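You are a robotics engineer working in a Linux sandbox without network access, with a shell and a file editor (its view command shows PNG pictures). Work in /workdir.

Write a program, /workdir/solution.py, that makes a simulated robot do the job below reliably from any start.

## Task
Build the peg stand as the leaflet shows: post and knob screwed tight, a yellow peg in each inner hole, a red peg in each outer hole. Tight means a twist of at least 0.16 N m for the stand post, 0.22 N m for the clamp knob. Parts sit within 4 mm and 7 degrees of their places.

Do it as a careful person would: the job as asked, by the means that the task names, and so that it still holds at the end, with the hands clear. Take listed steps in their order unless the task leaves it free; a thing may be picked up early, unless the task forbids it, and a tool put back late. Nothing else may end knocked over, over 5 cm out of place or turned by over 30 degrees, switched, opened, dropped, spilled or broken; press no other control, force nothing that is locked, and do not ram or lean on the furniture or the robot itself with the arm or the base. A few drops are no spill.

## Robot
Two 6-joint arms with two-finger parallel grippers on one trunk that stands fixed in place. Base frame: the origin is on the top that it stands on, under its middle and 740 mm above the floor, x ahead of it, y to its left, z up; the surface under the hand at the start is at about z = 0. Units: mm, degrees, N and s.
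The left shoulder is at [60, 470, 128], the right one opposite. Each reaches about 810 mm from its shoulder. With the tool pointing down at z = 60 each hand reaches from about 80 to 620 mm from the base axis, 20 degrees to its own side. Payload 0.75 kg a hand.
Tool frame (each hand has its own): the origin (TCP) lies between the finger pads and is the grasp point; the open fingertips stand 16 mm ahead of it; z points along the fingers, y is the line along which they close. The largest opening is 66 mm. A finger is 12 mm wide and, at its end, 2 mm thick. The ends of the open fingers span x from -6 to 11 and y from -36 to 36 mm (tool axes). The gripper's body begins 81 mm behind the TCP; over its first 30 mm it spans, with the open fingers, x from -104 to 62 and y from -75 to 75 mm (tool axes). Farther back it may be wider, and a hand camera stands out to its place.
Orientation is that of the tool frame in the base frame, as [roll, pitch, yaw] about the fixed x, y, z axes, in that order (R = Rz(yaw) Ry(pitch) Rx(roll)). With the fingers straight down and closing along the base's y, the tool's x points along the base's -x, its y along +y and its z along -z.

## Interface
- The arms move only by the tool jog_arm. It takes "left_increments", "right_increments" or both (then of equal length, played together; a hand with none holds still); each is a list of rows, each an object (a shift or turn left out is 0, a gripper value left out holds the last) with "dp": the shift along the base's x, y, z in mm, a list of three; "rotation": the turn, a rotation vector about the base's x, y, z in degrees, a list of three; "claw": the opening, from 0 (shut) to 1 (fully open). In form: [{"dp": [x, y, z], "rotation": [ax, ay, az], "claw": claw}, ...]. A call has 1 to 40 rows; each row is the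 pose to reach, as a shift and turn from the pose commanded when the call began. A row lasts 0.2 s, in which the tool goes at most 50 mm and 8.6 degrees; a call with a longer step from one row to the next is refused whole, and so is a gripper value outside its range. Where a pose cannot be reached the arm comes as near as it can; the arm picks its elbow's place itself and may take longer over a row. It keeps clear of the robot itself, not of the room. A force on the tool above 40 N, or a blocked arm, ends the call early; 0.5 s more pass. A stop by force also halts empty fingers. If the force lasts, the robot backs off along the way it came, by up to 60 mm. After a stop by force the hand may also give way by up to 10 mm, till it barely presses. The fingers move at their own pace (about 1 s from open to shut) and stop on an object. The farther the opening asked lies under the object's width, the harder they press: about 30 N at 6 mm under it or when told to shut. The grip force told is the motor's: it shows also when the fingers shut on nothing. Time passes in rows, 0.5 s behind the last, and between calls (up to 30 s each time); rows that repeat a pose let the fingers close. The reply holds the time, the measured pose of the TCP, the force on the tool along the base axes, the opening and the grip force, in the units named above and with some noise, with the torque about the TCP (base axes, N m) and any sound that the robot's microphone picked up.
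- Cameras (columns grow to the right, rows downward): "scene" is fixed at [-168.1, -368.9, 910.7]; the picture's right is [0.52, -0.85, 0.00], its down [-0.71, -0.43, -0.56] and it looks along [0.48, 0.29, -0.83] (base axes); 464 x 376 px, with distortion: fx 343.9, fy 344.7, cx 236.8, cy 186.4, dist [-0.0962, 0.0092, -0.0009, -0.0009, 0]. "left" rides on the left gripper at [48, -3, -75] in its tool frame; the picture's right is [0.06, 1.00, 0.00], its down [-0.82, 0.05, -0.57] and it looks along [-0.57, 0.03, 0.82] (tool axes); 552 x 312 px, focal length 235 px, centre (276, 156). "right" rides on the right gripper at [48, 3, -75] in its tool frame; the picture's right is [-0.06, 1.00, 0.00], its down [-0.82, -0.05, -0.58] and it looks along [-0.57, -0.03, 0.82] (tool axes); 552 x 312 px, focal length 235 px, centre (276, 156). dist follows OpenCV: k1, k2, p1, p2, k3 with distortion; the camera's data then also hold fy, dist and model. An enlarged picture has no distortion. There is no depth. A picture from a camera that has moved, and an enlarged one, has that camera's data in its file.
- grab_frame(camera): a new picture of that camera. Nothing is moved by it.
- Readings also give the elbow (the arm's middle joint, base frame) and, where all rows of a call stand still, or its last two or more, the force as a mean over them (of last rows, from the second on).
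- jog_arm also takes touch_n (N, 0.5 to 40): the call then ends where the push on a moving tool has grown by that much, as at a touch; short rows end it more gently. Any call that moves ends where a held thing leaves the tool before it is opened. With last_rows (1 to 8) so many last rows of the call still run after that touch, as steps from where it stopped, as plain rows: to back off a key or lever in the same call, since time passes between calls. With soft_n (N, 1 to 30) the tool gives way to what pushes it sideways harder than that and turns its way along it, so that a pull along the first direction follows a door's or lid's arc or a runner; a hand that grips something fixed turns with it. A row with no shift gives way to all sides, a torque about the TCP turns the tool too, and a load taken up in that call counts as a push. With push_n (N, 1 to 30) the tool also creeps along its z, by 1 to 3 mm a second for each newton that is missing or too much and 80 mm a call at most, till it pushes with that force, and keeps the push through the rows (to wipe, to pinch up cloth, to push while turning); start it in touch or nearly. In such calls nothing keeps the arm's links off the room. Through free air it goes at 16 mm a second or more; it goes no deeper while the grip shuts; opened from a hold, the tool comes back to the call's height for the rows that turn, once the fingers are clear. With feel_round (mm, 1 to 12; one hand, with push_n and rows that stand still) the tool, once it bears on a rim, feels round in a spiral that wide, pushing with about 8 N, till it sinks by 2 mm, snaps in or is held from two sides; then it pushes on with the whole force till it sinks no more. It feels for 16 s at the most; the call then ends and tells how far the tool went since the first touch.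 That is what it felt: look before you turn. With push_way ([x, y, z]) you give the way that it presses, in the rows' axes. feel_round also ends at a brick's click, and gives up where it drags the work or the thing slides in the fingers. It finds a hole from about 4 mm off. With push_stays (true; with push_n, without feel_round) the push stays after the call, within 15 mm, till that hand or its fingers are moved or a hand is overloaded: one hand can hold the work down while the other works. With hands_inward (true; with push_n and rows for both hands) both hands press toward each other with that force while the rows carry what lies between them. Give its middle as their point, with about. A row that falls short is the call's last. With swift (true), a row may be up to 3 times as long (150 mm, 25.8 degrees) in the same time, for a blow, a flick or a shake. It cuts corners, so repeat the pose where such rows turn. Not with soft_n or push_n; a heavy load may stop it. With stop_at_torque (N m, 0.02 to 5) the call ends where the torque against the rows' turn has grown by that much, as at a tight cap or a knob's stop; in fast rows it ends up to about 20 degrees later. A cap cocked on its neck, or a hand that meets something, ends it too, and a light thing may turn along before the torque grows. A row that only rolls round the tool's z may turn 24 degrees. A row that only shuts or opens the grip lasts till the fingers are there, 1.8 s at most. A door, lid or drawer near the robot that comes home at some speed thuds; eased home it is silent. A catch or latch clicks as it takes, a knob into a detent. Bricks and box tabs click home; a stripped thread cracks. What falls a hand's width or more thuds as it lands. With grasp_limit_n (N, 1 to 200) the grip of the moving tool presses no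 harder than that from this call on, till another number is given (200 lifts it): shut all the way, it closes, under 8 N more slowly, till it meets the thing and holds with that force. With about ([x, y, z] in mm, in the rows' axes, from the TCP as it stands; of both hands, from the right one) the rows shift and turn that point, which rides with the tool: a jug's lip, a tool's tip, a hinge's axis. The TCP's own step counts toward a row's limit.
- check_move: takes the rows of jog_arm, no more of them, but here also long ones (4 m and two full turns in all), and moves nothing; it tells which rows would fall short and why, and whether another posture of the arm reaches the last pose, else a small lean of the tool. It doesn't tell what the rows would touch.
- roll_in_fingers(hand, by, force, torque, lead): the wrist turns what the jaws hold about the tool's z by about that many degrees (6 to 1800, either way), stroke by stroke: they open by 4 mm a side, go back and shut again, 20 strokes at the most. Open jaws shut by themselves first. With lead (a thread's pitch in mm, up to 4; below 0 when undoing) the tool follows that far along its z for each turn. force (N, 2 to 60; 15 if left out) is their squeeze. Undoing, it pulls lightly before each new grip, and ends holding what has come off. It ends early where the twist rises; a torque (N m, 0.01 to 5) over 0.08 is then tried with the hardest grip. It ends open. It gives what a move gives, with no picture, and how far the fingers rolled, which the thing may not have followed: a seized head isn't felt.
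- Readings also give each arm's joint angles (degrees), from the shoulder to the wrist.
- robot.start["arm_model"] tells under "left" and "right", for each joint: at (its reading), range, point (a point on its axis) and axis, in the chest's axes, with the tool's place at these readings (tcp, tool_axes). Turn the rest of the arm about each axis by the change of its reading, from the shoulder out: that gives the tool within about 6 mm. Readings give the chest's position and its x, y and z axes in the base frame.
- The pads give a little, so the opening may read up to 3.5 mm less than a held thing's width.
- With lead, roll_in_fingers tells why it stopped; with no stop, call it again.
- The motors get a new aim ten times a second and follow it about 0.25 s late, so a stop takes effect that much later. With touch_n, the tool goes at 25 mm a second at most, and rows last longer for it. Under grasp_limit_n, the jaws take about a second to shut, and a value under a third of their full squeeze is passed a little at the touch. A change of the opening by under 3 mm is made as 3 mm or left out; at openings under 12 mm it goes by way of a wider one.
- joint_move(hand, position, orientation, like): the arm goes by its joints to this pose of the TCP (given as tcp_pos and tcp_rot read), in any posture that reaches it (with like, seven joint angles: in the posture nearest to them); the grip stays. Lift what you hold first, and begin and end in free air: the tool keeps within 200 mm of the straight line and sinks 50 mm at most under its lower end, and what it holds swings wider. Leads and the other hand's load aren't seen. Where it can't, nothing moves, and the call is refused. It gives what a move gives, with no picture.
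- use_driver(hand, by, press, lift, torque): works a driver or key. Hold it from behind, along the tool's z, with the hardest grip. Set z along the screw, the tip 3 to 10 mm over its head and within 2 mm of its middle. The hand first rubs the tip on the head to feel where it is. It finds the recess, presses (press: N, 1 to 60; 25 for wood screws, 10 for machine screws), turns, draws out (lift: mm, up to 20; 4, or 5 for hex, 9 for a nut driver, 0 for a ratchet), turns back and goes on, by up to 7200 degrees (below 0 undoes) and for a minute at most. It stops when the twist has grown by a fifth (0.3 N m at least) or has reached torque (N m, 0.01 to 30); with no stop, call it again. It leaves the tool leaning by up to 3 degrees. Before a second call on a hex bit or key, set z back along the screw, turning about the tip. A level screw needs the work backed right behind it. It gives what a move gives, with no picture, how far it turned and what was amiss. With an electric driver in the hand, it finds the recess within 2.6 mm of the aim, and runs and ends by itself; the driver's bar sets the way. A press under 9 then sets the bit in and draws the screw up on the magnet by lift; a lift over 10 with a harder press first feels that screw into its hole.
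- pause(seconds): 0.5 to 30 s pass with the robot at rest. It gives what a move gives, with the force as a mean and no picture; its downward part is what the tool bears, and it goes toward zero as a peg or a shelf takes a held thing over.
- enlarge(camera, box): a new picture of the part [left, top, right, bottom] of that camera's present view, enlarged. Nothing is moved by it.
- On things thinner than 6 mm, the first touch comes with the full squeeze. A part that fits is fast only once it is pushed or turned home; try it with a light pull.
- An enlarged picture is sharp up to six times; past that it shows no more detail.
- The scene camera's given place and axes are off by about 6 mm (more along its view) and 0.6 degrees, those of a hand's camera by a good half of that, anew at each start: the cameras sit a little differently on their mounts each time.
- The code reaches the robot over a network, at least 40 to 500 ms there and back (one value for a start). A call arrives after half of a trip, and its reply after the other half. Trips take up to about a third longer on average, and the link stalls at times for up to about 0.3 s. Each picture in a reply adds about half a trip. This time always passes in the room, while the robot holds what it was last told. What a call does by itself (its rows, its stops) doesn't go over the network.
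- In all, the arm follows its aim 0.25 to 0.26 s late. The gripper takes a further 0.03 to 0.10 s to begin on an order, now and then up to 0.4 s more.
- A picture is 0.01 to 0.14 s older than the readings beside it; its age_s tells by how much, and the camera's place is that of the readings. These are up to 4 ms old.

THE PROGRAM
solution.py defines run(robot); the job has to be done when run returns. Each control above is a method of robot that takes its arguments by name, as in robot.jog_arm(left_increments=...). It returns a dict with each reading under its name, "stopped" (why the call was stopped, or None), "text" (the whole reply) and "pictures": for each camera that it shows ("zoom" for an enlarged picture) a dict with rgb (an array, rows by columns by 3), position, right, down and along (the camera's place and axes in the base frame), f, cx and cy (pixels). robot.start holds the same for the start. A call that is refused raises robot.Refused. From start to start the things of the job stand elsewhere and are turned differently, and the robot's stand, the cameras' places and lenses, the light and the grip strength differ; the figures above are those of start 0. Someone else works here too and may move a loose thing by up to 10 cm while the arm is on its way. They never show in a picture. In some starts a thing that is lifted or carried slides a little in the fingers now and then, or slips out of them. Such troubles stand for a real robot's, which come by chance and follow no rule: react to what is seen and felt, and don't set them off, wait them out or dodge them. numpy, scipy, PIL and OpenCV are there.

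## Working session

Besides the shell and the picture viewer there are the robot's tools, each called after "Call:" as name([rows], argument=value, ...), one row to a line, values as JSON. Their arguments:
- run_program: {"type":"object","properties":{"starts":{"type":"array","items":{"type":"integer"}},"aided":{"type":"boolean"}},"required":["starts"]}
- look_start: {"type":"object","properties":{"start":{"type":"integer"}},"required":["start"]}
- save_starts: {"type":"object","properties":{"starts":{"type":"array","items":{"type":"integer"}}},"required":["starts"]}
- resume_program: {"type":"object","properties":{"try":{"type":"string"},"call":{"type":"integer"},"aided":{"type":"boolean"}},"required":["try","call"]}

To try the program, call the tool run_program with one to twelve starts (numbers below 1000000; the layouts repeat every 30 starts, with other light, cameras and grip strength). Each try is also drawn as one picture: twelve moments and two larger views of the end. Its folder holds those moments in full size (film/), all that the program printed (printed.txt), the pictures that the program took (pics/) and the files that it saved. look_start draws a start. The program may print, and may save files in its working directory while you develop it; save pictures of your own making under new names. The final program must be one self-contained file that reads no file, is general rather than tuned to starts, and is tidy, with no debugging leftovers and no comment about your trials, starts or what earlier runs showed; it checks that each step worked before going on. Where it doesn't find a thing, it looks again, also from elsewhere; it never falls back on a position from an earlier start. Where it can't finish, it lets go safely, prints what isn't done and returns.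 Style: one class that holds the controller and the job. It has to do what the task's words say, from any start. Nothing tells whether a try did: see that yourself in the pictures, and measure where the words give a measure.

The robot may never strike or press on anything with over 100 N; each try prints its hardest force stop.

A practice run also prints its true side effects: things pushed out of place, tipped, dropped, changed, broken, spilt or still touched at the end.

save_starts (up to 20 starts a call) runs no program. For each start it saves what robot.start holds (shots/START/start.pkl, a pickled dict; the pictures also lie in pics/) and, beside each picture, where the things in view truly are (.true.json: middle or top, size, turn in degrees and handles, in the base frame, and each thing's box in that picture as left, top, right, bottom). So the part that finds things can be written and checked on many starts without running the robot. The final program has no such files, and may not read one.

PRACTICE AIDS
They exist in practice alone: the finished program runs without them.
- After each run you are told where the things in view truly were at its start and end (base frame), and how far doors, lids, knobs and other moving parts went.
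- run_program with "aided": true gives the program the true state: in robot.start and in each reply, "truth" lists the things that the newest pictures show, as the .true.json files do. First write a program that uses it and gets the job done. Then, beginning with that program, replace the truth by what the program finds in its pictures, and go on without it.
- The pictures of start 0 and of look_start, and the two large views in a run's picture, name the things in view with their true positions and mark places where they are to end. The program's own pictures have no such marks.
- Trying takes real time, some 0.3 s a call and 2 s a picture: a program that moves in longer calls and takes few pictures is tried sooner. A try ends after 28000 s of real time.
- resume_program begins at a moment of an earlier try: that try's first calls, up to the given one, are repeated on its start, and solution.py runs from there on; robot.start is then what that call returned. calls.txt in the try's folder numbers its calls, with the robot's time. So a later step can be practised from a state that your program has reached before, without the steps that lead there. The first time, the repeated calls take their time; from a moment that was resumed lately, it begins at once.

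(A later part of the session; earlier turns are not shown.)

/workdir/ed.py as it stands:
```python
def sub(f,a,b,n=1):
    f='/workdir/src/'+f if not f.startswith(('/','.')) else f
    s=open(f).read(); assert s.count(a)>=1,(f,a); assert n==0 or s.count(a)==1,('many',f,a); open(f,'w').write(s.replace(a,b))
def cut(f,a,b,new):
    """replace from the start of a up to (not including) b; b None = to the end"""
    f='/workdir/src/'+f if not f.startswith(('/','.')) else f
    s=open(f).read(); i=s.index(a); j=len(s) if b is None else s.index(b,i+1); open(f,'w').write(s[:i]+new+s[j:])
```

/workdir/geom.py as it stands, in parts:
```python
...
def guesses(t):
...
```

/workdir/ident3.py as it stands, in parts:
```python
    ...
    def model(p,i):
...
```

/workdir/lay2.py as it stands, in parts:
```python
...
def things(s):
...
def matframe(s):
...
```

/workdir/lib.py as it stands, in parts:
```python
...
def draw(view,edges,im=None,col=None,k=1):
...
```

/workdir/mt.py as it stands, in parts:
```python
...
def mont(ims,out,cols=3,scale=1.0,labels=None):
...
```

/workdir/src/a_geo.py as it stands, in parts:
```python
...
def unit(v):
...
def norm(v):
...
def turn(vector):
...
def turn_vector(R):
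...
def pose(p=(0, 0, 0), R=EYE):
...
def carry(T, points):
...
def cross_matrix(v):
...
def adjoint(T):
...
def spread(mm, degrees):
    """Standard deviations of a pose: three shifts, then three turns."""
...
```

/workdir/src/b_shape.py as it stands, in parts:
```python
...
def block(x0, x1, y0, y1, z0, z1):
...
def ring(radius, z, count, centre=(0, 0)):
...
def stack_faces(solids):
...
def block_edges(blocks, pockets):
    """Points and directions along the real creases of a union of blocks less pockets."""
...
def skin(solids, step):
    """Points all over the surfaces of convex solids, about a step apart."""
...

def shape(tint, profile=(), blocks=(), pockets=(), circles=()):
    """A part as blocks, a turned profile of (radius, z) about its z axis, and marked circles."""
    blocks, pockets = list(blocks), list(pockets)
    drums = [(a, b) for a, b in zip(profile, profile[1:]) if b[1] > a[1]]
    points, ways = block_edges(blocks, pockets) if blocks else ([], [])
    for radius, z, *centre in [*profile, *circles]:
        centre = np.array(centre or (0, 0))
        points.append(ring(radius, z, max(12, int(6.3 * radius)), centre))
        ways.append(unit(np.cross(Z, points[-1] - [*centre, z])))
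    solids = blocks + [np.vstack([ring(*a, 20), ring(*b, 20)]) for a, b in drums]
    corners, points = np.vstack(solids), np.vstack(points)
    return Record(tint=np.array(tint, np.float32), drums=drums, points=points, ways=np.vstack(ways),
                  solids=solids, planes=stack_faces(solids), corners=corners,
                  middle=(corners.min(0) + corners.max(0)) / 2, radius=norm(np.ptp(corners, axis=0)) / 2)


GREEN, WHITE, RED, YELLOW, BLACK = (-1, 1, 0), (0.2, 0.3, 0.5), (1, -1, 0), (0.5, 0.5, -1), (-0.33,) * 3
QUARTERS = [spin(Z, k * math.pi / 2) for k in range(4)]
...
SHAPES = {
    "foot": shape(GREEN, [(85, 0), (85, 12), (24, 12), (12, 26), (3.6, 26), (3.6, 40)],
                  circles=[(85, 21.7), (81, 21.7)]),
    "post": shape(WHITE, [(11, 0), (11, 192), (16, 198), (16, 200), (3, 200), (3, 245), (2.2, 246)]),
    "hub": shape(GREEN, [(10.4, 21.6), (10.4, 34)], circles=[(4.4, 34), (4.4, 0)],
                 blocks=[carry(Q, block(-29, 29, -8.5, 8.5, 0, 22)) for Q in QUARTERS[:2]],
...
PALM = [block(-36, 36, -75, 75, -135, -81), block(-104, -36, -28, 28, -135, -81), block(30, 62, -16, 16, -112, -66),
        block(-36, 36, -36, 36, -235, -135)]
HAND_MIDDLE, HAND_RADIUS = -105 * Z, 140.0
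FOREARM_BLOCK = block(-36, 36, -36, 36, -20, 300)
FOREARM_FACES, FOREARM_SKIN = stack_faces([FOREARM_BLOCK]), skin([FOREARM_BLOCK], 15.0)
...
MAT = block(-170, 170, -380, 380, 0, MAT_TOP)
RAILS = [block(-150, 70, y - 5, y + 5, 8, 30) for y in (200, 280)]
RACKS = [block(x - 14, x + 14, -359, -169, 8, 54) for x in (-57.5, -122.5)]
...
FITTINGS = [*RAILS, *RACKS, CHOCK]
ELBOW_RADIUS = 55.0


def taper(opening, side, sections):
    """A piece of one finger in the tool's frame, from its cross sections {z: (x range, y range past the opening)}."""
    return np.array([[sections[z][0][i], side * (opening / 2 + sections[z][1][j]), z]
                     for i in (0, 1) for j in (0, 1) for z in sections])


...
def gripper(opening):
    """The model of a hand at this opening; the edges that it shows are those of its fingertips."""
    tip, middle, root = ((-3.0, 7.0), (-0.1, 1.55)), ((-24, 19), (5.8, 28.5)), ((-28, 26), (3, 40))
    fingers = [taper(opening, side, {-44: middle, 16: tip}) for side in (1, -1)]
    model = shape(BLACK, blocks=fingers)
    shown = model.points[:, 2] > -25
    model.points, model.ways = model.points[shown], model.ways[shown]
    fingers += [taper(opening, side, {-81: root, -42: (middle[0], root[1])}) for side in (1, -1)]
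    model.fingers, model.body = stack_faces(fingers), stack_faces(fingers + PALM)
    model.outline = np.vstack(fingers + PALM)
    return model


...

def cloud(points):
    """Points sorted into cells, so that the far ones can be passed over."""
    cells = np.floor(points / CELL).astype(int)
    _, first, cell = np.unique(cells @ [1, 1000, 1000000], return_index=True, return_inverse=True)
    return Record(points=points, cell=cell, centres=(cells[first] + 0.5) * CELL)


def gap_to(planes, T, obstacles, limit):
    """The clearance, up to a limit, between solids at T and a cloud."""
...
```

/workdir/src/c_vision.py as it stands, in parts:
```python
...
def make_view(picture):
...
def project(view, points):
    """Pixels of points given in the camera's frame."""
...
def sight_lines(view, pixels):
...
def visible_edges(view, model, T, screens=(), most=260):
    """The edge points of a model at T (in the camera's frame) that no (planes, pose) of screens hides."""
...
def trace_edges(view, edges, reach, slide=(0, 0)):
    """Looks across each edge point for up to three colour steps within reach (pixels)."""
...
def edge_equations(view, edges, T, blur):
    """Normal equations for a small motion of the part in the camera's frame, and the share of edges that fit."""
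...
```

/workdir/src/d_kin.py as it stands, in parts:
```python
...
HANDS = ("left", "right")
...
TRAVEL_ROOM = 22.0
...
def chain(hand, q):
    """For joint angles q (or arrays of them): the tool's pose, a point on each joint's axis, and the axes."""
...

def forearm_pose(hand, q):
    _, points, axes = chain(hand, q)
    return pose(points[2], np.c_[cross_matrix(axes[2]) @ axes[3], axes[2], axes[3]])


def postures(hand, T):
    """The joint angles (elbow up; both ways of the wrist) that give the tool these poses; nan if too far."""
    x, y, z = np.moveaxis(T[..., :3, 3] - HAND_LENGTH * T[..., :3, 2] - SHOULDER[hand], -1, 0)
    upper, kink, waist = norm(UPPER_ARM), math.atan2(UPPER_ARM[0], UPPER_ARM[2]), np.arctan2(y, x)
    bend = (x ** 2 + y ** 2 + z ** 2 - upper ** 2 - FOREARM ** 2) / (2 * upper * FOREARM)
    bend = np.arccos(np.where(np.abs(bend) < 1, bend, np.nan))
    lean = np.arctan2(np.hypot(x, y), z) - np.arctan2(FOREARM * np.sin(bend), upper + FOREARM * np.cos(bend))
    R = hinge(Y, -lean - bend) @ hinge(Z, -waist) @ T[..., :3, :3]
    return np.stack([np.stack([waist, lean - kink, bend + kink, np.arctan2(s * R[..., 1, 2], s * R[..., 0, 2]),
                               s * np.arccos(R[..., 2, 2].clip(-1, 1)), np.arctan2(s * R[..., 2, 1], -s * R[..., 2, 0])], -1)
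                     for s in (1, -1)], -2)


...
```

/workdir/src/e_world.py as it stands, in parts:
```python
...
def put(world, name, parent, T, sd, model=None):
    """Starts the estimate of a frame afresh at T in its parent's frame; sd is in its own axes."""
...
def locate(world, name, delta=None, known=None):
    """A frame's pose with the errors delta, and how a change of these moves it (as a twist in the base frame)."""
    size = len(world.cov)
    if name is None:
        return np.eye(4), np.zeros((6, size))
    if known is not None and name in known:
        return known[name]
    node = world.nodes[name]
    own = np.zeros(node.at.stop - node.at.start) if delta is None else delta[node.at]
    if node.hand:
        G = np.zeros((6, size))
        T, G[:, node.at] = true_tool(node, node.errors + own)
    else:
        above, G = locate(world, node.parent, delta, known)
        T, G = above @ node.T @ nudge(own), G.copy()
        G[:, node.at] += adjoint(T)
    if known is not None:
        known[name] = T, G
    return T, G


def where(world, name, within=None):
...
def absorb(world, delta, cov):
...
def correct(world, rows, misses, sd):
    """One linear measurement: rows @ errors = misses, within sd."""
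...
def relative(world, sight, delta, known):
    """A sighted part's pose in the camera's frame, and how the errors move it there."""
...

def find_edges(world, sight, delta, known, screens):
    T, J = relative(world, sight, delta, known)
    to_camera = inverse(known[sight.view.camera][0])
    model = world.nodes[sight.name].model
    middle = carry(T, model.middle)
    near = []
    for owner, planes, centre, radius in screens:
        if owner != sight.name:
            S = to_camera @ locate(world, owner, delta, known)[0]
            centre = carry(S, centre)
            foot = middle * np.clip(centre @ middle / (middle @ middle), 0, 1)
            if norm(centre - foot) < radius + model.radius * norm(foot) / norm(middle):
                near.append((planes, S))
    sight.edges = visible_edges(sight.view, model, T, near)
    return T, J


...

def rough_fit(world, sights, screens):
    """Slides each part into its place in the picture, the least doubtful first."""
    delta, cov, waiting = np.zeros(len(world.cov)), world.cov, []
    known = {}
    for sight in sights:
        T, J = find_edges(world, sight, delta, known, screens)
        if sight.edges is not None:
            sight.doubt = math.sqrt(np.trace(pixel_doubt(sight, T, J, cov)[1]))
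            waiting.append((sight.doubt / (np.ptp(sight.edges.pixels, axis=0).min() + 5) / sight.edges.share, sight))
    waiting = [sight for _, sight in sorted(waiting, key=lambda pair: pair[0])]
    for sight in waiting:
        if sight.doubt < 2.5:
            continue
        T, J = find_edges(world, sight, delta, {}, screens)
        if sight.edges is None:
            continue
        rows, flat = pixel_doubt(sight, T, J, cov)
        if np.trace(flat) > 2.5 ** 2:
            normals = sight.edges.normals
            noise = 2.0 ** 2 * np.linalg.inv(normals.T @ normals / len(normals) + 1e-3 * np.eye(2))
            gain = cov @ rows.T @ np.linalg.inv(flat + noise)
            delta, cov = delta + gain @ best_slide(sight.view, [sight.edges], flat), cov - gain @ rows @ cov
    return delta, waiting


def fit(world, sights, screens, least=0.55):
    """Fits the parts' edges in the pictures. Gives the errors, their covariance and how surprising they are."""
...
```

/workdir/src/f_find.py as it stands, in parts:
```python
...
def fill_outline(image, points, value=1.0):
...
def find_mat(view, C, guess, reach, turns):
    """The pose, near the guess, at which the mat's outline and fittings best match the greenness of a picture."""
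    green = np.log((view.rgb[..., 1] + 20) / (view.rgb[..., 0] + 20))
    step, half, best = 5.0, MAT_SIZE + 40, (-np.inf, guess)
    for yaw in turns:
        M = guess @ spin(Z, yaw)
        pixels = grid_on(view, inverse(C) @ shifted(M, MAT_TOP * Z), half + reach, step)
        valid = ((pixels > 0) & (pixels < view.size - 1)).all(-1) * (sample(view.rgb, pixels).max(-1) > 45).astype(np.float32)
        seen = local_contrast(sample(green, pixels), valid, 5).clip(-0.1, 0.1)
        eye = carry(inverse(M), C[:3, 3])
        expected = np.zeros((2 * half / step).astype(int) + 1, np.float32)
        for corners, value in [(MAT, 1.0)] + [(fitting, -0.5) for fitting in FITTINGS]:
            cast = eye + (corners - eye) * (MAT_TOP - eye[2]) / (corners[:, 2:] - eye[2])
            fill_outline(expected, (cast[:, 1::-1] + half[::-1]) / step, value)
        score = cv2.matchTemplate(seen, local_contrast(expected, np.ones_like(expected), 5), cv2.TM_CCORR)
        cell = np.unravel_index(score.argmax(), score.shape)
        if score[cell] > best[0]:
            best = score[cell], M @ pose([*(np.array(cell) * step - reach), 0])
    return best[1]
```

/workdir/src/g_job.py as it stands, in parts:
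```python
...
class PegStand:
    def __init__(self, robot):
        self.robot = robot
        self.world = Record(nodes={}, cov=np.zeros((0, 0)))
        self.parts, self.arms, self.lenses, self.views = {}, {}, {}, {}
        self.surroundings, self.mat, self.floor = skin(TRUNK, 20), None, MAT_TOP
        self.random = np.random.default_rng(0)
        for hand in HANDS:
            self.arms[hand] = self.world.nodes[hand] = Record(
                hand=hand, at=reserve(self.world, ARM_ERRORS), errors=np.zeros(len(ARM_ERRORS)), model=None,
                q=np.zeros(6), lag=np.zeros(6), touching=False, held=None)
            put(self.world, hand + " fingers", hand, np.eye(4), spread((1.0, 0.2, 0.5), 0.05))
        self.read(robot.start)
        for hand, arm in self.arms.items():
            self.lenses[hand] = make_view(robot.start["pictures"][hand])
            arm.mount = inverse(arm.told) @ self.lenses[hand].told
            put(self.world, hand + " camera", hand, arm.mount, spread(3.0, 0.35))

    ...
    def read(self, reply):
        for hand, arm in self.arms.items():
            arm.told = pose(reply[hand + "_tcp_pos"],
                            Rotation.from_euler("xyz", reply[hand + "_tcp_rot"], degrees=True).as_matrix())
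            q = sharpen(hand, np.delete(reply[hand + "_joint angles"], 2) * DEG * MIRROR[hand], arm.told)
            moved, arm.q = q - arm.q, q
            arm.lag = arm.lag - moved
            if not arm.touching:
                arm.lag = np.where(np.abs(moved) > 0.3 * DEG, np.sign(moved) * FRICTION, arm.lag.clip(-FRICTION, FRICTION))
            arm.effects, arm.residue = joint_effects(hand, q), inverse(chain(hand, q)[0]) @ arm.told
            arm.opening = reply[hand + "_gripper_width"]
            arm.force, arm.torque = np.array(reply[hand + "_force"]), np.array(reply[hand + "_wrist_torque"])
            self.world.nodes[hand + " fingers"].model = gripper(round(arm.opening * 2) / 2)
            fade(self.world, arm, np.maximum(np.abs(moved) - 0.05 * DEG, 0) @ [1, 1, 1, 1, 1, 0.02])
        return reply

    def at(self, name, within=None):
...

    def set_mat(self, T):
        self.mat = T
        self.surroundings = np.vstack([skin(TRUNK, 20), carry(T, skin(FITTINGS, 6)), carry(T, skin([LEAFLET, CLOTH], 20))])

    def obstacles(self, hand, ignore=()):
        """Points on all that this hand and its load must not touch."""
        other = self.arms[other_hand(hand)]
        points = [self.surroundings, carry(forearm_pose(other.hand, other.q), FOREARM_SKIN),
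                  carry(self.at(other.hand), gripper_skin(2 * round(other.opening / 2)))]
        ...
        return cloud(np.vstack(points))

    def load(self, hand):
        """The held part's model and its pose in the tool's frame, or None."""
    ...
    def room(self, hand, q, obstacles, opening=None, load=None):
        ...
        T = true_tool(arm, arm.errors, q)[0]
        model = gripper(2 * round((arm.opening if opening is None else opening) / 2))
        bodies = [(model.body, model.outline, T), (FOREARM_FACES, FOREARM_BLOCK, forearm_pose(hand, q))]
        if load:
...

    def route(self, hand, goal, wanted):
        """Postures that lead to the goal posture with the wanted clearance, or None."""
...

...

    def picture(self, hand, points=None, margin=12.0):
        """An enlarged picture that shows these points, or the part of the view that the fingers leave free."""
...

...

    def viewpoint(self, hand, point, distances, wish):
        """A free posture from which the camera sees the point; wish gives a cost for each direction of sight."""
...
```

```bash
cd /workdir && python - <<'EOF'
from ed import *
sub('e_world.py','''    model = world.nodes[sight.name].model
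    middle = carry(T, model.middle)
''','''    model = sight.model
    middle = carry(T, model.middle)
''')
sub('e_world.py','''        if owner != sight.name:
''','''        if owner != sight.name or (owner == "mat" and planes is not model.planes):
''')
sub('b_shape.py','ELBOW_RADIUS = 55.0\n','''LANDMARKS = [shape((-1, 0.3, 0.3), blocks=[MAT]), *(shape((1, 0, -0.7), blocks=[b]) for b in RAILS + RACKS)]
ELBOW_RADIUS = 55.0
''')
EOF
cat > rp.py <<'EOF'
from lay2 import *
KIND={'weighted foot':'foot','arm hub':'hub','clamp knob':'knob','red hanging peg':'red','yellow hanging peg':'yellow','peg arm':'arm','stand post':'post'}
RUNS={int(f.split('start')[1].split('/')[0]):f for f in sorted(glob.glob('/workdir/runs/*/survey.pkl'))}
def truemat(s):
    pg=[t for t in things(s%30) if 'hanging' in t['name']]; P=np.array([t['centre'][:2] for t in pg],float); M=matframe(s%30)
    L=carry(inverse(M),np.c_[P,np.zeros(8)])[:,:2]; N=np.c_[np.where(L[:,0]>-90,-57.5,-122.5),(np.round((L[:,1]+189)/50)*50-189)]
    a,b=N-N.mean(0),P-P.mean(0); yaw=math.atan2((a[:,0]*b[:,1]-a[:,1]*b[:,0]).sum(),(a*b).sum())
    return pose([*P.mean(0),0],turn(Z*yaw))@pose([90,264,0])
EOF
cat > t2.py <<'EOF'
from rp import *
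np.set_printoptions(precision=1)
# landmark geometry: free camera per view, parts at their true places
out=[]
for s,f in RUNS.items():
    start,ev=pickle.load(open(f,'rb')); M=truemat(s)
    for e in ev:
        if e[0]!='szoom': continue
        v=make_view(e[2]); v.camera='c'; w=Record(nodes={},cov=np.zeros((0,0))); put(w,'c',None,v.told,spread((6,6,12),.6)); put(w,'mat',None,M,spread((.3,.3,.01),(.01,.01,.2)))
        Mf=find_mat(v,v.told,M,60,[0]); w.nodes['c'].T=M@inverse(Mf)@v.told
        w.cov[:6,:6]=np.diag(spread((4,4,12),.2)**2)
        ss=[Record(view=v,name='mat',model=m,quality=0,edges=None) for m in LANDMARKS]; sc=[('mat',m.planes,m.middle,m.radius) for m in LANDMARKS[1:]]
        for i,t in enumerate(things(s%30)):
            k,W=guesses(t)
            if k and (t['tilt']==0): put(w,i,None,W[0],spread((.5,.5,.2),(.1,.1,1)),SHAPES[k]); ss.append(Record(view=v,name=i,model=SHAPES[k],quality=0,edges=None)); sc.append((i,SHAPES[k].planes,SHAPES[k].middle,SHAPES[k].radius))
        d,c,chi=fit(w,ss,sc,least=.3); absorb(w,d,c)
        print(s,round(v.f),round(chi),[round(x.quality,2) for x in ss if x.edges is not None]); out.append((s,v,inverse(where(w,'c'))@where(w,'mat'),ss))
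pickle.dump(out,open('lm.pkl','wb'))
ims=[]
for s,v,T,ss in out[:6]:
    im=draw(v,None,k=1.5)
    for x in ss: draw(v,x.edges,im,k=1.5)
    ims.append(im)
mont(ims,'v/a.png',3)
EOF
python t2.py
```

```text
Traceback (most recent call last):
  File "/workdir/t2.py", line 14, in <module>
    k,W=guesses(t)
        ^^^^^^^
NameError: name 'guesses' is not defined
```

View /workdir/v/a.png

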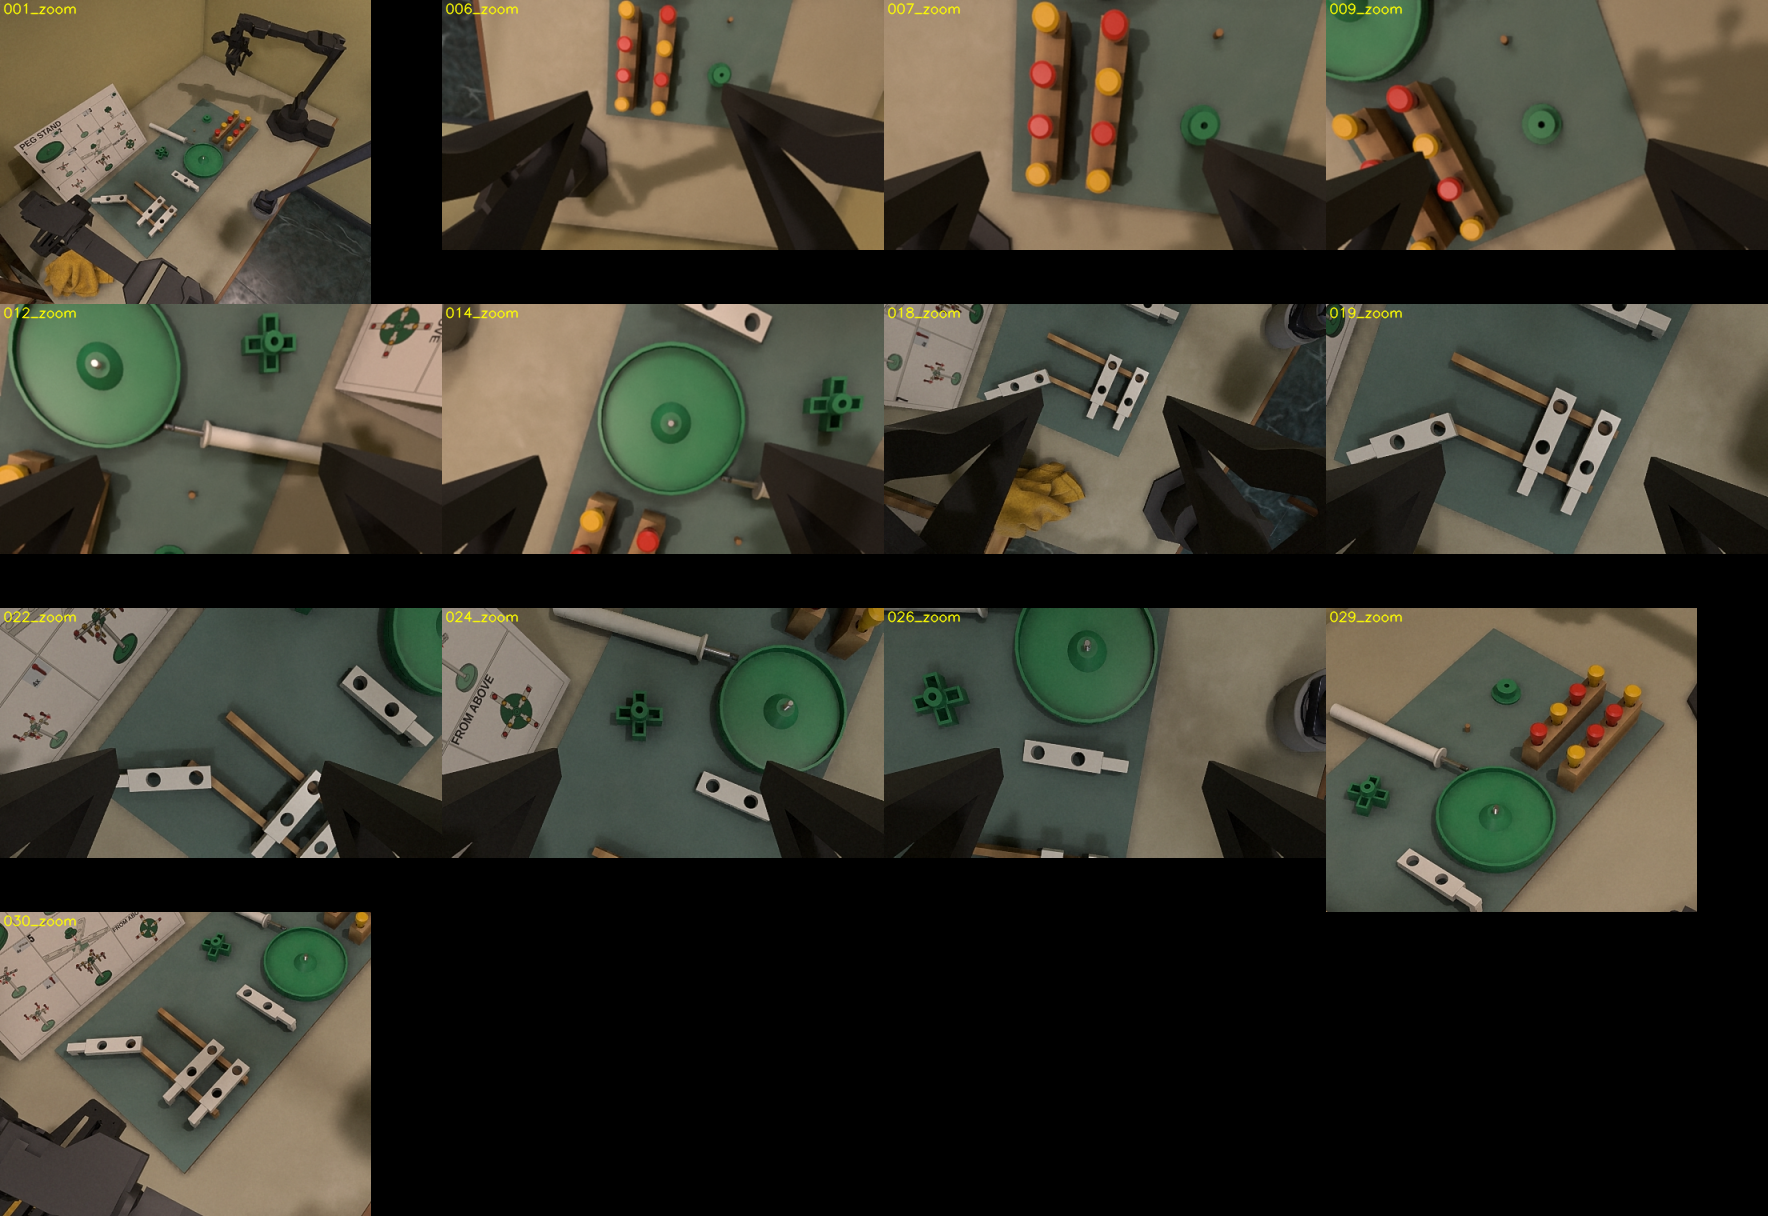

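```bash
cd /workdir && sed -i '1a from geom import guesses' rp.py && cat > t2.py <<'EOF'
from rp import *
np.set_printoptions(precision=1)
B=np.array([[-170,170,-380,380,0,8],[-150,70,195,205,8,30],[-150,70,275,285,8,30],[-71.5,-43.5,-359,-169,8,54],[-136.5,-108.5,-359,-169,8,54]],float)
data=[]
for s,f in list(RUNS.items())[:10]:
    start,ev=pickle.load(open(f,'rb')); M=truemat(s); fix={}
    for e in ev:
        if e[0] in('read','scene'): continue
        v=make_view(e[2]); v.camera='c'
        if e[0]=='wide': fix[e[1]]=M@inverse(find_mat(v,v.told,M,80,np.arange(-8,9,2)*DEG)); continue
        if e[0]=='szoom': C=M@inverse(find_mat(v,v.told,M,60,[0]))@v.told; sd=spread((4,4,12),.2)
        else: C=fix[e[1]]@v.told; sd=spread(8,2.5)
        data.append([s,v,C,sd,M])
for it in range(3):
    LM=[shape(l.tint,blocks=[block(*b)]) for l,b in zip(LANDMARKS,B)]; H=np.zeros((5,6,6)); g=np.zeros((5,6)); Q=[]; ims=[]
    for d_ in data:
        s,v,C,sd,M=d_; w=Record(nodes={},cov=np.zeros((0,0))); put(w,'c',None,C,sd); put(w,'mat',None,M,spread((.3,.3,.01),(.01,.01,.1)))
        ss=[Record(view=v,name='mat',model=m,quality=0,edges=None) for m in LM]; sc=[('mat',m.planes,m.middle,m.radius) for m in LM[1:]]
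        for i,t in enumerate(things(s%30)):
            k,W=guesses(t)
            if k and (t['tilt']==0): put(w,i,None,W[0],spread((.5,.5,.2),(.1,.1,1)),SHAPES[k]); ss.append(Record(view=v,name=i,model=SHAPES[k],quality=0,edges=None)); sc.append((i,SHAPES[k].planes,SHAPES[k].middle,SHAPES[k].radius))
        d,c,chi=fit(w,ss,sc,least=.3); absorb(w,d,c); good=[x.quality for x in ss[5:] if x.edges is not None]
        if sum(q>.6 for q in good)<2: continue
        d_[2]=where(w,'c'); d_[3]=sd/2 if it==0 else sd; T=where(w,'mat','c'); Q.append([x.quality if x.edges is not None else np.nan for x in ss[:5]]); im=draw(v,None)
        for x in ss: draw(v,x.edges,im)
        ims.append(im)
        for k,x in enumerate(ss[:5]):
            e=x.edges
            if e is None: continue
            trace_edges(v,e,7); edge_equations(v,e,T,[3,2,1.2][it]); seen=carry(T,e.points)
            push=np.c_[e.normals,-(e.normals*seen[:,:2]).sum(1)/seen[:,2]]*(v.f/seen[:,2:])@T[:3,:3]
            J=np.stack([push[:,j//2]*(np.abs(e.points[:,j//2]-B[k,j])<1e-3) for j in range(6)],1); H[k]+=(J.T*e.trust)@J; g[k]+=J.T@(e.trust*e.miss)
    for k in range(5): B[k]+=np.linalg.solve(H[k]+np.diag([5,5,5,5,1e6,5]),g[k])*1.3
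    print(len(Q),np.nanmedian(Q,0)*100); print(B)
mont(ims[:9],'v/a.png',3)
EOF
python t2.py
```

```text
83 [75.4 62.9 70.  70.1 67.1]
[[-170.8  170.5 -380.7  381.     0.     7. ]
 [-149.8   69.9  196.3  206.1    8.    28.3]
 [-149.4   69.3  274.3  284.3    8.    30. ]
 [ -71.8  -43.6 -355.  -170.7    8.    54.3]
 [-136.7 -108.2 -355.1 -170.7    8.    53.5]]
84 [76.4 79.3 74.4 77.7 77.1]
[[-171.1  170.5 -380.7  381.1    0.     6.8]
 [-150.    69.5  196.7  206.6    8.    28.8]
 [-149.9   69.3  273.8  283.8    8.    29.5]
 [ -72.3  -43.3 -354.  -171.7    8.    54.4]
 [-137.1 -107.8 -354.  -171.6    8.    53.5]]
84 [76.5 80.3 75.6 81.9 75.9]
[[-171.3  170.5 -380.3  380.9    0.     6.7]
 [-150.4   69.2  197.   206.9    8.    29.3]
 [-150.3   69.2  273.6  283.6    8.    29.1]
 [ -72.6  -43.  -353.6 -172.3    8.    54. ]
 [-137.3 -107.7 -353.7 -172.2    8.    53.5]]
```

```bash
cd /workdir && python - <<'EOF'
from ed import *
cut('b_shape.py','def shape(','GREEN, WHITE','''def body(solids):
    """A thing made of convex solids."""
    corners = np.vstack(solids)
    return Record(solids=solids, planes=stack_faces(solids), corners=corners,
                  middle=(corners.min(0) + corners.max(0)) / 2, radius=norm(np.ptp(corners, axis=0)) / 2)


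def shape(tint, profile=(), blocks=(), pockets=(), circles=()):
    """A body with edges, made of blocks, a turned profile of (radius, z) about its z axis, and marked circles."""
    blocks, pockets = list(blocks), list(pockets)
    drums = [(a, b) for a, b in zip(profile, profile[1:]) if b[1] > a[1]]
    points, ways = block_edges(blocks, pockets) if blocks else ([], [])
    for radius, z, *centre in [*profile, *circles]:
        centre = np.array(centre or (0, 0))
        points.append(ring(radius, z, max(12, int(6.3 * radius)), centre))
        ways.append(unit(np.cross(Z, points[-1] - [*centre, z])))
    model = body(blocks + [np.vstack([ring(*a, 20), ring(*b, 20)]) for a, b in drums])
    model.tint, model.drums, model.points, model.ways = np.float32(tint), drums, np.vstack(points), np.vstack(ways)
    return model


''')
cut('b_shape.py','HAND_MIDDLE, HAND_RADIUS','def taper(','''FOREARM_BODY, UPPER_ARM_BODY = body([block(-36, 36, -36, 36, -20, 300)]), body([block(-40, 50, -40, 40, -40, 330)])
FOREARM_BODY.skin = skin(FOREARM_BODY.solids, 15.0)
TRUNK = body([np.vstack([ring(45, 0, 12), ring(45, 500, 12, (-60, 0))]),
              *(np.vstack([ring(95, 0, 12, (60, y)), ring(70, 170, 12, (60, y))]) for y in (-470, 470))])
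MAT_TOP, CELL, ELBOW_RADIUS = 8.0, 30.0, 55.0

# The workplace in the frame of the mat: what is fixed on the mat, what stands round it, and the walls.
MAT_SIZE, TABLE_SIZE = np.array([170.5, 380.5]), np.array([410.0, 680.0])
MAT = shape((-1, 0.3, 0.3), blocks=[block(*np.outer(MAT_SIZE, (-1, 1)).flat, 0, MAT_TOP - 0.5)])
RAILS = [shape(WOOD, blocks=[block(-150, 69.5, y - 5, y + 5, MAT_TOP, 29.5)]) for y in (202, 278.5)]
RACKS = [shape(WOOD, blocks=[block(x - 15, x + 15, -354, -172, MAT_TOP, 54)]) for x in (-57.7, -122.5)]
CHOCK = body([block(55, 65, -170, -160, MAT_TOP, 24)])
LEAFLET = body([np.array([(x, y, z) for x, z in ((185, 0), (245, 285), (400, 285), (400, 0)) for y in (-10, 420)], float)])
CLOTH = body([block(-140, 90, 440, 650, 0, 120)])


''')
sub('b_shape.py','GREEN, WHITE, RED, YELLOW, BLACK = (-1, 1, 0), (0.2, 0.3, 0.5), (1, -1, 0), (0.5, 0.5, -1), (-0.33,) * 3','GREEN, WHITE, RED, YELLOW = (-1, 1, 0), (0.2, 0.3, 0.5), (1, -1, 0), (0.5, 0.5, -1)\nWOOD, BLACK = (1, 0, -0.7), (-0.33,) * 3')
cut('b_shape.py','    model = shape(BLACK','def cloud(','''    tips = shape(BLACK, blocks=fingers)
    shown = tips.points[:, 2] > -25
    tips.points, tips.ways = tips.points[shown], tips.ways[shown]
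    fingers += [taper(opening, side, {-81: root, -42: (middle[0], root[1])}) for side in (1, -1)]
    return Record(tips=tips, fingers=body(fingers), body=body(fingers + PALM))


@functools.lru_cache(maxsize=None)
def gripper_skin(opening):
    return skin(gripper(opening).body.solids, 10.0)


''')
sub('b_shape.py','"""The model of a hand at this opening; the edges that it shows are those of its fingertips."""','"""The models of a hand at this opening: the edges of its fingertips, its fingers, and all of it."""')
cut('d_kin.py','def forearm_pose(','def postures(','''def link_poses(hand, q):
    """The poses of the upper arm and the forearm, with z along them."""
    _, points, axes = chain(hand, q)
    ways = unit(points[2:4] - points[1:3])
    return [pose(p, np.c_[cross_matrix(axes[1]) @ way, axes[1], way]) for p, way in zip(points[1:3], ways)]


''')
cut('e_world.py','def find_edges(','def rough_fit(','''def find_edges(world, sight, delta, known):
    T, J = relative(world, sight, delta, known)
    to_camera = inverse(known[sight.view.camera][0])
    middle, near = carry(T, sight.model.middle), []
    for owner, model, place in sight.view.screens:
        if owner != sight.name or model is not sight.model:
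            S = to_camera @ locate(world, owner, delta, known)[0] @ place
            centre = carry(S, model.middle)
            foot = middle * np.clip(centre @ middle / (middle @ middle), 0, 1)
            if norm(centre - foot) < model.radius + sight.model.radius * norm(foot) / norm(middle):
                near.append((model.planes, S))
    sight.edges = visible_edges(sight.view, sight.model, T, near)
    return T, J


def pixel_rows(view, seen):
    """How the pixel of a point moves with a twist in the camera's frame."""
    push = np.c_[np.eye(2), -seen[:2] / seen[2]] * view.f / seen[2]
    return np.c_[push, push @ cross_matrix(-seen)]


def pixel_doubt(sight, T, J, cov):
    rows = pixel_rows(sight.view, carry(T, sight.edges.points.mean(0))) @ J
    return rows, rows @ cov @ rows.T


def sighting(view, name, model):
    return Record(view=view, name=name, model=model, quality=0.0, edges=None)


''')
sub('e_world.py',', known, screens)',', known)',0)
sub('e_world.py',', {}, screens)',', {})',0)
sub('e_world.py','sights, screens','sights',0)
sub('f_find.py','''for corners, value in [(MAT, 1.0)] + [(fitting, -0.5) for fitting in FITTINGS]:
            cast = eye + (corners - eye) * (MAT_TOP - eye[2]) / (corners[:, 2:] - eye[2])
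            fill_outline(expected, (cast[:, 1::-1] + half[::-1]) / step, value)''','''for model in (MAT, *RAILS, *RACKS):
            cast = eye + (model.corners - eye) * (MAT_TOP - eye[2]) / (model.corners[:, 2:] - eye[2])
            fill_outline(expected, (cast[:, 1::-1] + half[::-1]) / step, 1.0 if model is MAT else -0.5)''')
sub('g_job.py','skin(TRUNK, 20), None, MAT_TOP','None, None, MAT_TOP')
sub('g_job.py','''            self.world.nodes[hand + " fingers"].model = gripper(round(arm.opening * 2) / 2)
''','''            arm.model = gripper(round(arm.opening * 2) / 2)
''')
sub('g_job.py','''        for hand, arm in self.arms.items():
            self.lenses[hand] = make_view(robot.start["pictures"][hand])
''','''        self.lenses = {camera: make_view(picture) for camera, picture in robot.start["pictures"].items()}
        put(self.world, "scene camera", None, self.lenses["scene"].told, spread((6, 6, 14), 0.6))
        for hand, arm in self.arms.items():
''')
sub('g_job.py','self.parts, self.arms, self.lenses, self.views = {}, {}, {}, {}','self.parts, self.arms = {}, {}')
cut('g_job.py','    def set_mat(','    def obstacles(','''    def map_room(self):
        self.mat = self.at("mat")
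        fixed = [skin(model.solids, 6) for model in (*RAILS, *RACKS, CHOCK)] + [skin(LEAFLET.solids + CLOTH.solids, 20)]
        self.surroundings = np.vstack([skin(TRUNK.solids, 20), carry(self.mat, np.vstack(fixed))])

''')
sub('g_job.py','carry(forearm_pose(other.hand, other.q), FOREARM_SKIN)','carry(link_poses(other.hand, other.q)[1], FOREARM_BODY.skin)')
cut('g_job.py','        model = gripper(2 * round((arm.opening if','    def route(','''        forearm = link_poses(hand, q)[1]
        bodies = [(gripper(2 * round((arm.opening if opening is None else opening) / 2)).body, T), (FOREARM_BODY, forearm)]
        if load:
            bodies.append((load[0], T @ load[1]))
        ends = np.abs(carry(inverse(self.mat), [forearm[:3, 3], carry(T, -105 * Z), T[:3, 3]]))
        ends[0, 0] = 0
        least = min(TRAVEL_ROOM, (TABLE_SIZE - ends[:, :2] - [[ELBOW_RADIUS], [110], [40]]).min())
        for model, T in bodies:
            least = gap_to(model.planes, T, obstacles, min(least, carry(T, model.corners)[:, 2].min() - self.floor))
        return least

''')
cut('g_job.py','    def picture(','    def viewpoint(','''    def picture(self, camera, points=None, margin=12.0):
        """An enlarged picture that shows these points, or else the camera's whole view."""
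        lens = self.lenses[camera]
        low, high = np.zeros(2), lens.size
        if points is not None:
            seen = carry(inverse(self.at(camera + " camera")), points)
            pixels, border = project(lens, seen), margin * lens.f / np.maximum(seen[:, 2:], 40)
            low, high = (pixels - border).min(0).clip(0, lens.size), (pixels + border).max(0).clip(0, lens.size)
        size = (lens.size * np.clip(((high - low) / lens.size).max(), 1 / 5, 1)).round()
        corner = ((low + high - size) / 2).clip(0, lens.size - size).round()
        view = make_view(self.robot.enlarge(camera=camera, box=[int(v) for v in (*corner, *(corner + size))])["pictures"]["zoom"])
        view.camera, view.hand, view.robot = camera + " camera", camera if camera in HANDS else None, [(None, TRUNK, pose())]
        for hand, arm in self.arms.items():
            if hand == camera:
                arm.residue = inverse(chain(hand, arm.q)[0]) @ view.told @ inverse(arm.mount)
                view.robot.append((hand + " fingers", arm.model.fingers, pose()))
            else:
                view.robot.append((hand + " fingers", arm.model.body, pose()))
                view.robot += [(None, *link) for link in zip((UPPER_ARM_BODY, FOREARM_BODY), link_poses(hand, arm.q))]
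        return view

    def orient(self, view, reach, degrees):
        """Brings a camera and the mat roughly into line."""
        (C, G_camera), (M, G_mat) = locate(self.world, view.camera), locate(self.world, "mat")
        found = find_mat(view, C, M, reach, np.arange(-degrees, degrees + 0.1) * DEG)
        ways = sight_lines(view, view.size * [[0.3, 0.15], [0.7, 0.15], [0.5, 0.55]]) @ C[:3, :3].T
        points = C[:3, 3] + ways * (MAT_TOP - C[2, 3]) / ways[:, 2:]
        seen, expected = carry(inverse(C), points), carry(inverse(C) @ M @ inverse(found), points)
        rows = np.vstack([pixel_rows(view, p) for p in expected]) @ adjoint(inverse(C)) @ (G_mat - G_camera)
        correct(self.world, rows, (project(view, seen) - project(view, expected)).ravel(), np.repeat(6 * view.f / seen[:, 2], 2))

    def match(self, view):
        """Updates the estimate from a picture. Gives the sighting of each part that should show in it."""
        view.screens = (view.robot + [("mat", model, pose()) for model in (*RAILS, *RACKS, LEAFLET)]
                        + [(name, part.model, pose()) for name, part in self.parts.items()])
        sights = [sighting(view, name, part.model) for name, part in self.parts.items()]
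        sights += [sighting(view, "mat", model) for model in (MAT, *RAILS, *RACKS)]
        if view.hand:
            sights.append(sighting(view, view.hand + " fingers", self.arms[view.hand].model.tips))
        delta, cov, view.surprise = fit(self.world, sights)
        if view.surprise < 150:
            absorb(self.world, delta, cov)
        view.pose = self.at(view.camera, "mat")
        view.robot = [(None, model, self.at(owner, "mat") @ place) for owner, model, place in view.robot]
        view.sights = [s for s in sights if s.edges is not None]
        return {s.name: s for s in view.sights}

    def look(self, hand, *names, margin=12.0):
        points = np.vstack([carry(self.at(n), self.parts[n].model.corners) for n in names])
        return self.match(self.picture(hand, points, margin))

''')
EOF
cat >> rp.py <<'EOF'
class Stub:
    def __init__(s,start): s.start=start
    def enlarge(s,**k): return {'pictures':{'zoom':s.pic}}
def calibrate(s,show=None):
    start,ev=pickle.load(open(RUNS[s],'rb')); r=Stub(start); j=PegStand(r); views=[]
    for e in ev:
        if e[0]=='read': j.read(e[1]); continue
        r.pic=e[2]; v=j.picture(e[1])
        if e[0]=='scene':
            put(j.world,'mat',None,find_mat(v,v.told,pose([380,0,0]),200,np.arange(-30,31)*DEG),spread((40,40,.3),(.05,.05,3))); j.orient(v,10,1)
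        if e[0]=='wide': j.orient(v,90,9)
        j.match(v); v.tag=e[0]
        if e[0] in('zoom','szoom'): views.append(v)
        if show is not None:
            im=draw(v,None)
            for x in v.sights: draw(v,x.edges,im)
            show.append((v,im))
    j.map_room(); return j,views
EOF
cat > t3.py <<'EOF'
from rp import *
np.set_printoptions(precision=1)
for s in ([int(a) for a in sys.argv[1:]] or RUNS):
    show=[]; t=time.time(); j,views=calibrate(s,show); E=inverse(truemat(s))@j.mat
    print(s,E[:3,3],turn_vector(E)/DEG,'%.1fs'%(time.time()-t),' | '.join('%d:'%v.surprise+''.join(str(min(9,int(x.quality*10))) for x in v.sights) for v,_ in show))
mont([im for _,im in show],'v/a.png',4,.8)
EOF
python t3.py
```

```text
30 [-10.8  -8.8  -0. ] [ 0.   0.  -0.6] 1.5s 6:8778 | 4:8788 | 8:8878 | 32:8778 | 11:6788 | 13:3888 | 6:7778 | 11:7768 | 8:8768 | 5:678 | 0:488 | 46:878 | 3:78
44 [-0.   3.   0.1] [0.  0.1 0.6] 1.5s 2:88788 | 14:8778 | 8:8778 | 35:7778 | 23:8878 | 21:8778 | 12:8768 | 13:8768 | 4:8678 | 46:87888 | 5:888 | 16:877 | 50:86588
34 [-2.6 -0.2  0. ] [0.  0.  0.8] 1.5s 7:67765 | 3:8878 | 4:8778 | 6:8668 | 4:8878 | 23:687788 | 3:8778 | 20:8778 | 50:8778 | 4:888 | 57:78888 | 19:8866 | 79:77766
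35 [ 0.6  2.2 -0.1] [0.  0.  0.3] 1.5s 4:877 | 10:8788 | 2:8778 | 16:8778 | 8:888 | 31:88878 | 6:8788 | 11:8788 | 9:8688 | 15:888 | 4:8888 | 37:867 | 9:8878
37 [-6.1  8.2  0. ] [0.  0.  0.8] 1.5s 27:8687 | 18:8778 | 9:8878 | 21:7778 | 17:6788 | 17:6888 | 12:8868 | 4:8668 | 6:8768 | 5:788 | 1:588 | 45:7477 | 121:7567
38 [ 7.5 -5.2  0.1] [ 0.  0. -0.] 1.5s 3:68766 | 8:8778 | 6:8778 | 35:8788 | 30:788 | 5:4878 | 9:8878 | 6:8668 | 9:8778 | 30:6888 | 1:488 | 217:7867 | 112:68771
42 [-0.9  2.4 -0. ] [0.  0.  0.4] 1.3s 7:88767 | 5:8768 | 6:8778 | 25:7678 | 16:8788 | 11:8878 | 2:8888 | 11:8778 | 7:8778 | 10:888 | 0:888 | 18:8877 | 22:8874
43 [-1.5 10.2 -0. ] [-0.   0.   1.6] 1.1s 6:86677 | 5:8778 | 14:8778 | 23:7788 | 34:78 | 24:8878 | 26:8777 | 9:8877 | 19:7777 | 25:887 | 11:887 | 7:7876 | 23:8873
45 [4.7 0.8 0.1] [-0.   0.   0.2] 1.1s 13:8766 | 6:8878 | 21:7778 | 20:6678 | 48:888 | 15:8878 | 9:8878 | 4:8878 | 6:8778 | 1:888 | 2:888 | 20:866 | 26:8778
46 [ 0.3 -4.9  0.1] [-0.  0.  0.] 1.3s 1:78777 | 9:78788 | 10:8868 | 13:8868 | 27:885788 | 30:687788 | 11:8878 | 9:8778 | 29:8778 | 11:6878 | 15:5788 | 74:78878 | 6:8867
47 [4.  3.2 0. ] [-0.   0.  -0.1] 1.2s 11:78877 | 10:8788 | 4:8778 | 12:8788 | 12:688 | 8:5788 | 9:8776 | 5:8777 | 9:8667 | 5:577 | 2:4757 | 22:676 | 8:787
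49 [-3.7  0.3 -0. ] [0.  0.  0.7] 1.3s 10:78767 | 13:8878 | 5:8888 | 26:7778 | 4:6788 | 6:4688 | 14:7788 | 12:7878 | 4:8678 | 2:688 | 1:488 | 6:7767 | 28:68767
53 [3.6 2.1 0.2] [0.  0.1 0.7] 1.2s 28:7677 | 18:8876 | 6:8776 | 10:8776 | 41:876 | 18:7886 | 17:8878 | 3:7868 | 12:7858 | 4:88 | 24:68 | 65:667 | 23:6776
56 [0.7 0.6 0. ] [-0.   0.   0.6] 1.5s 12:77677 | 21:8778 | 5:8778 | 26:8778 | 9:6878 | 14:6788 | 18:7778 | 25:7868 | 7:6878 | 19:788 | 21:48088 | 46:777 | 75:67688
```

```bash
cd /workdir && sed -i "s/j.orient(v,10,1)/j.orient(v,10,1); continue/" rp.py && cat > t3.py <<'EOF'
from rp import *
import rp
np.set_printoptions(precision=1)
E_=[];C_=[]
for s in ([int(a) for a in sys.argv[1:]] or RUNS):
    show=[]; t=time.time(); j,views=calibrate(s,show); E=inverse(truemat(s))@j.mat
    print(s,E[:3,3],turn_vector(E)/DEG,'%.1fs'%(time.time()-t),' | '.join('%d:'%v.surprise+''.join(str(min(9,int(x.quality*10))) for x in v.sights) for v,_ in show))
    for h in HANDS:
        E_.append(j.arms[h].errors/ARM_ERRORS); D=inverse(j.arms[h].mount)@j.world.nodes[h+' camera'].T; F=j.world.nodes[h+' fingers'].T; C_.append(np.r_[D[:3,3],turn_vector(D)/DEG,F[:3,3]])
E_=np.array(E_); C_=np.array(C_); print(E_[::2].mean(0),E_[1::2].mean(0),E_.std(0),C_.mean(0),C_.std(0),sep='\n')
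mont([im for _,im in show],'v/a.png',4,.8)
EOF
python t3.py
```

```text
30 [-8.2 -6.8 -0. ] [-0.   0.  -0.7] 1.5s 4:8788 | 8:8878 | 34:8788 | 12:6788 | 14:3888 | 6:7778 | 10:7768 | 7:8768 | 4:678 | 0:488 | 18:878 | 29:77
44 [-12.4  11.8   0. ] [0.  0.1 1.2] 1.5s 14:8778 | 7:8778 | 37:7778 | 24:8878 | 21:8778 | 12:6768 | 27:6648 | 69:8668 | 28:21668 | 0:128 | 20:877 | 72:86578
34 [-2.8 -1.6  0. ] [0.  0.  0.7] 1.5s 1:8878 | 4:8778 | 6:8668 | 4:8878 | 24:687788 | 3:8778 | 20:8778 | 48:8778 | 5:888 | 57:78888 | 7:8766 | 43:77776
35 [ 1.4  1.4 -0.1] [0.  0.  0.3] 1.4s 11:8788 | 2:8778 | 16:8778 | 10:888 | 32:88878 | 7:8788 | 11:8788 | 9:8688 | 13:888 | 4:8888 | 6:877 | 40:7878
37 [-7.6 12.7  0. ] [0.  0.  0.8] 1.4s 13:8778 | 8:8878 | 29:7778 | 19:6788 | 18:6888 | 28:8868 | 36:7738 | 18:6338 | 15:588 | 14:068 | 16:7177 | 45:8567
38 [ 7.5 -4.7  0. ] [ 0.   0.  -0.1] 1.4s 10:8778 | 5:8778 | 27:8788 | 30:788 | 5:4878 | 10:8878 | 5:8668 | 10:8778 | 30:6888 | 1:488 | 18:7867 | 35:6877
42 [ 0.7  1.6 -0.1] [0.  0.  0.4] 1.5s 4:8768 | 6:8778 | 24:7678 | 19:8788 | 11:8878 | 6:8888 | 11:8778 | 6:8778 | 9:888 | 0:888 | 8:8877 | 26:8875
43 [-18.6  27.3   0.1] [0.  0.  2.9] 1.5s 5:8778 | 12:8778 | 25:8788 | 7:888 | 28:8878 | 42:5767 | 25:5747 | 0:0327 | 92:687 | 0:2317 | 11:7866 | 43:8873
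45 [3.8 9.8 0. ] [-0.   0.   0.4] 1.4s 7:8878 | 36:8778 | 6:7678 | 0:148 | 2:3548 | 8:8878 | 4:8878 | 11:8778 | 3:888 | 3:888 | 14:876 | 46:8678
46 [-0.7 -4.   0.1] [ 0.  0. -0.] 1.6s 9:78788 | 11:8868 | 14:8868 | 28:885788 | 30:687788 | 10:8878 | 9:8778 | 30:8778 | 11:6878 | 15:5788 | 23:78878 | 6:8867
47 [5. 0. 0.] [-0.   0.  -0.4] 1.5s 7:8788 | 4:8778 | 15:8788 | 16:688 | 12:5788 | 13:8776 | 5:8776 | 6:8667 | 3:577 | 2:3757 | 6:676 | 14:787
49 [-4.   1.4 -0. ] [0.  0.  0.8] 1.4s 20:8878 | 5:8888 | 28:8778 | 5:6788 | 5:4688 | 13:7788 | 11:7878 | 6:8678 | 4:688 | 1:488 | 13:7767 | 33:68777
53 [-1.3  3.9  0.2] [0.  0.1 0.8] 1.4s 19:8876 | 5:8776 | 9:8776 | 49:876 | 18:7886 | 14:8878 | 3:7868 | 8:7858 | 2:78 | 0:68 | 17:655 | 0:4335
56 [ 0.3 -0.9  0. ] [-0.   0.   0.3] 1.3s 16:8778 | 7:8778 | 23:8778 | 10:6878 | 16:7788 | 17:7778 | 24:7868 | 5:6878 | 14:788 | 19:48088 | 40:777 | 52:77688
[ 0.1  0.5 -0.2 -0.2  0.2 -0.9 -0.8  0.  -0.1 -0.5  0.1 -0.7  0.2  0.4 -0.8  0.  -0.  -0.  -0.   0.   0.  -0. ]
[ 0.7 -0.1  0.3 -0.2  0.  -0.1 -0.2 -0.6 -0.2 -0.6  0.6  0.1 -0.6 -2.1 -1.8  0.1  0.   0.  -0.   0.   0.  -0. ]
[0.8 0.7 0.5 0.6 0.7 1.  1.6 0.6 0.3 0.5 0.9 1.1 0.9 1.4 1.  0.1 0.  0.  0.  0.  0.  0. ]
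[ 0.5 -0.8 -0.9 -0.3 -0.1  0.   0.7 -0.   0.1]
[2.2 1.6 4.1 0.2 0.2 0.3 0.8 0.  0.2]
```

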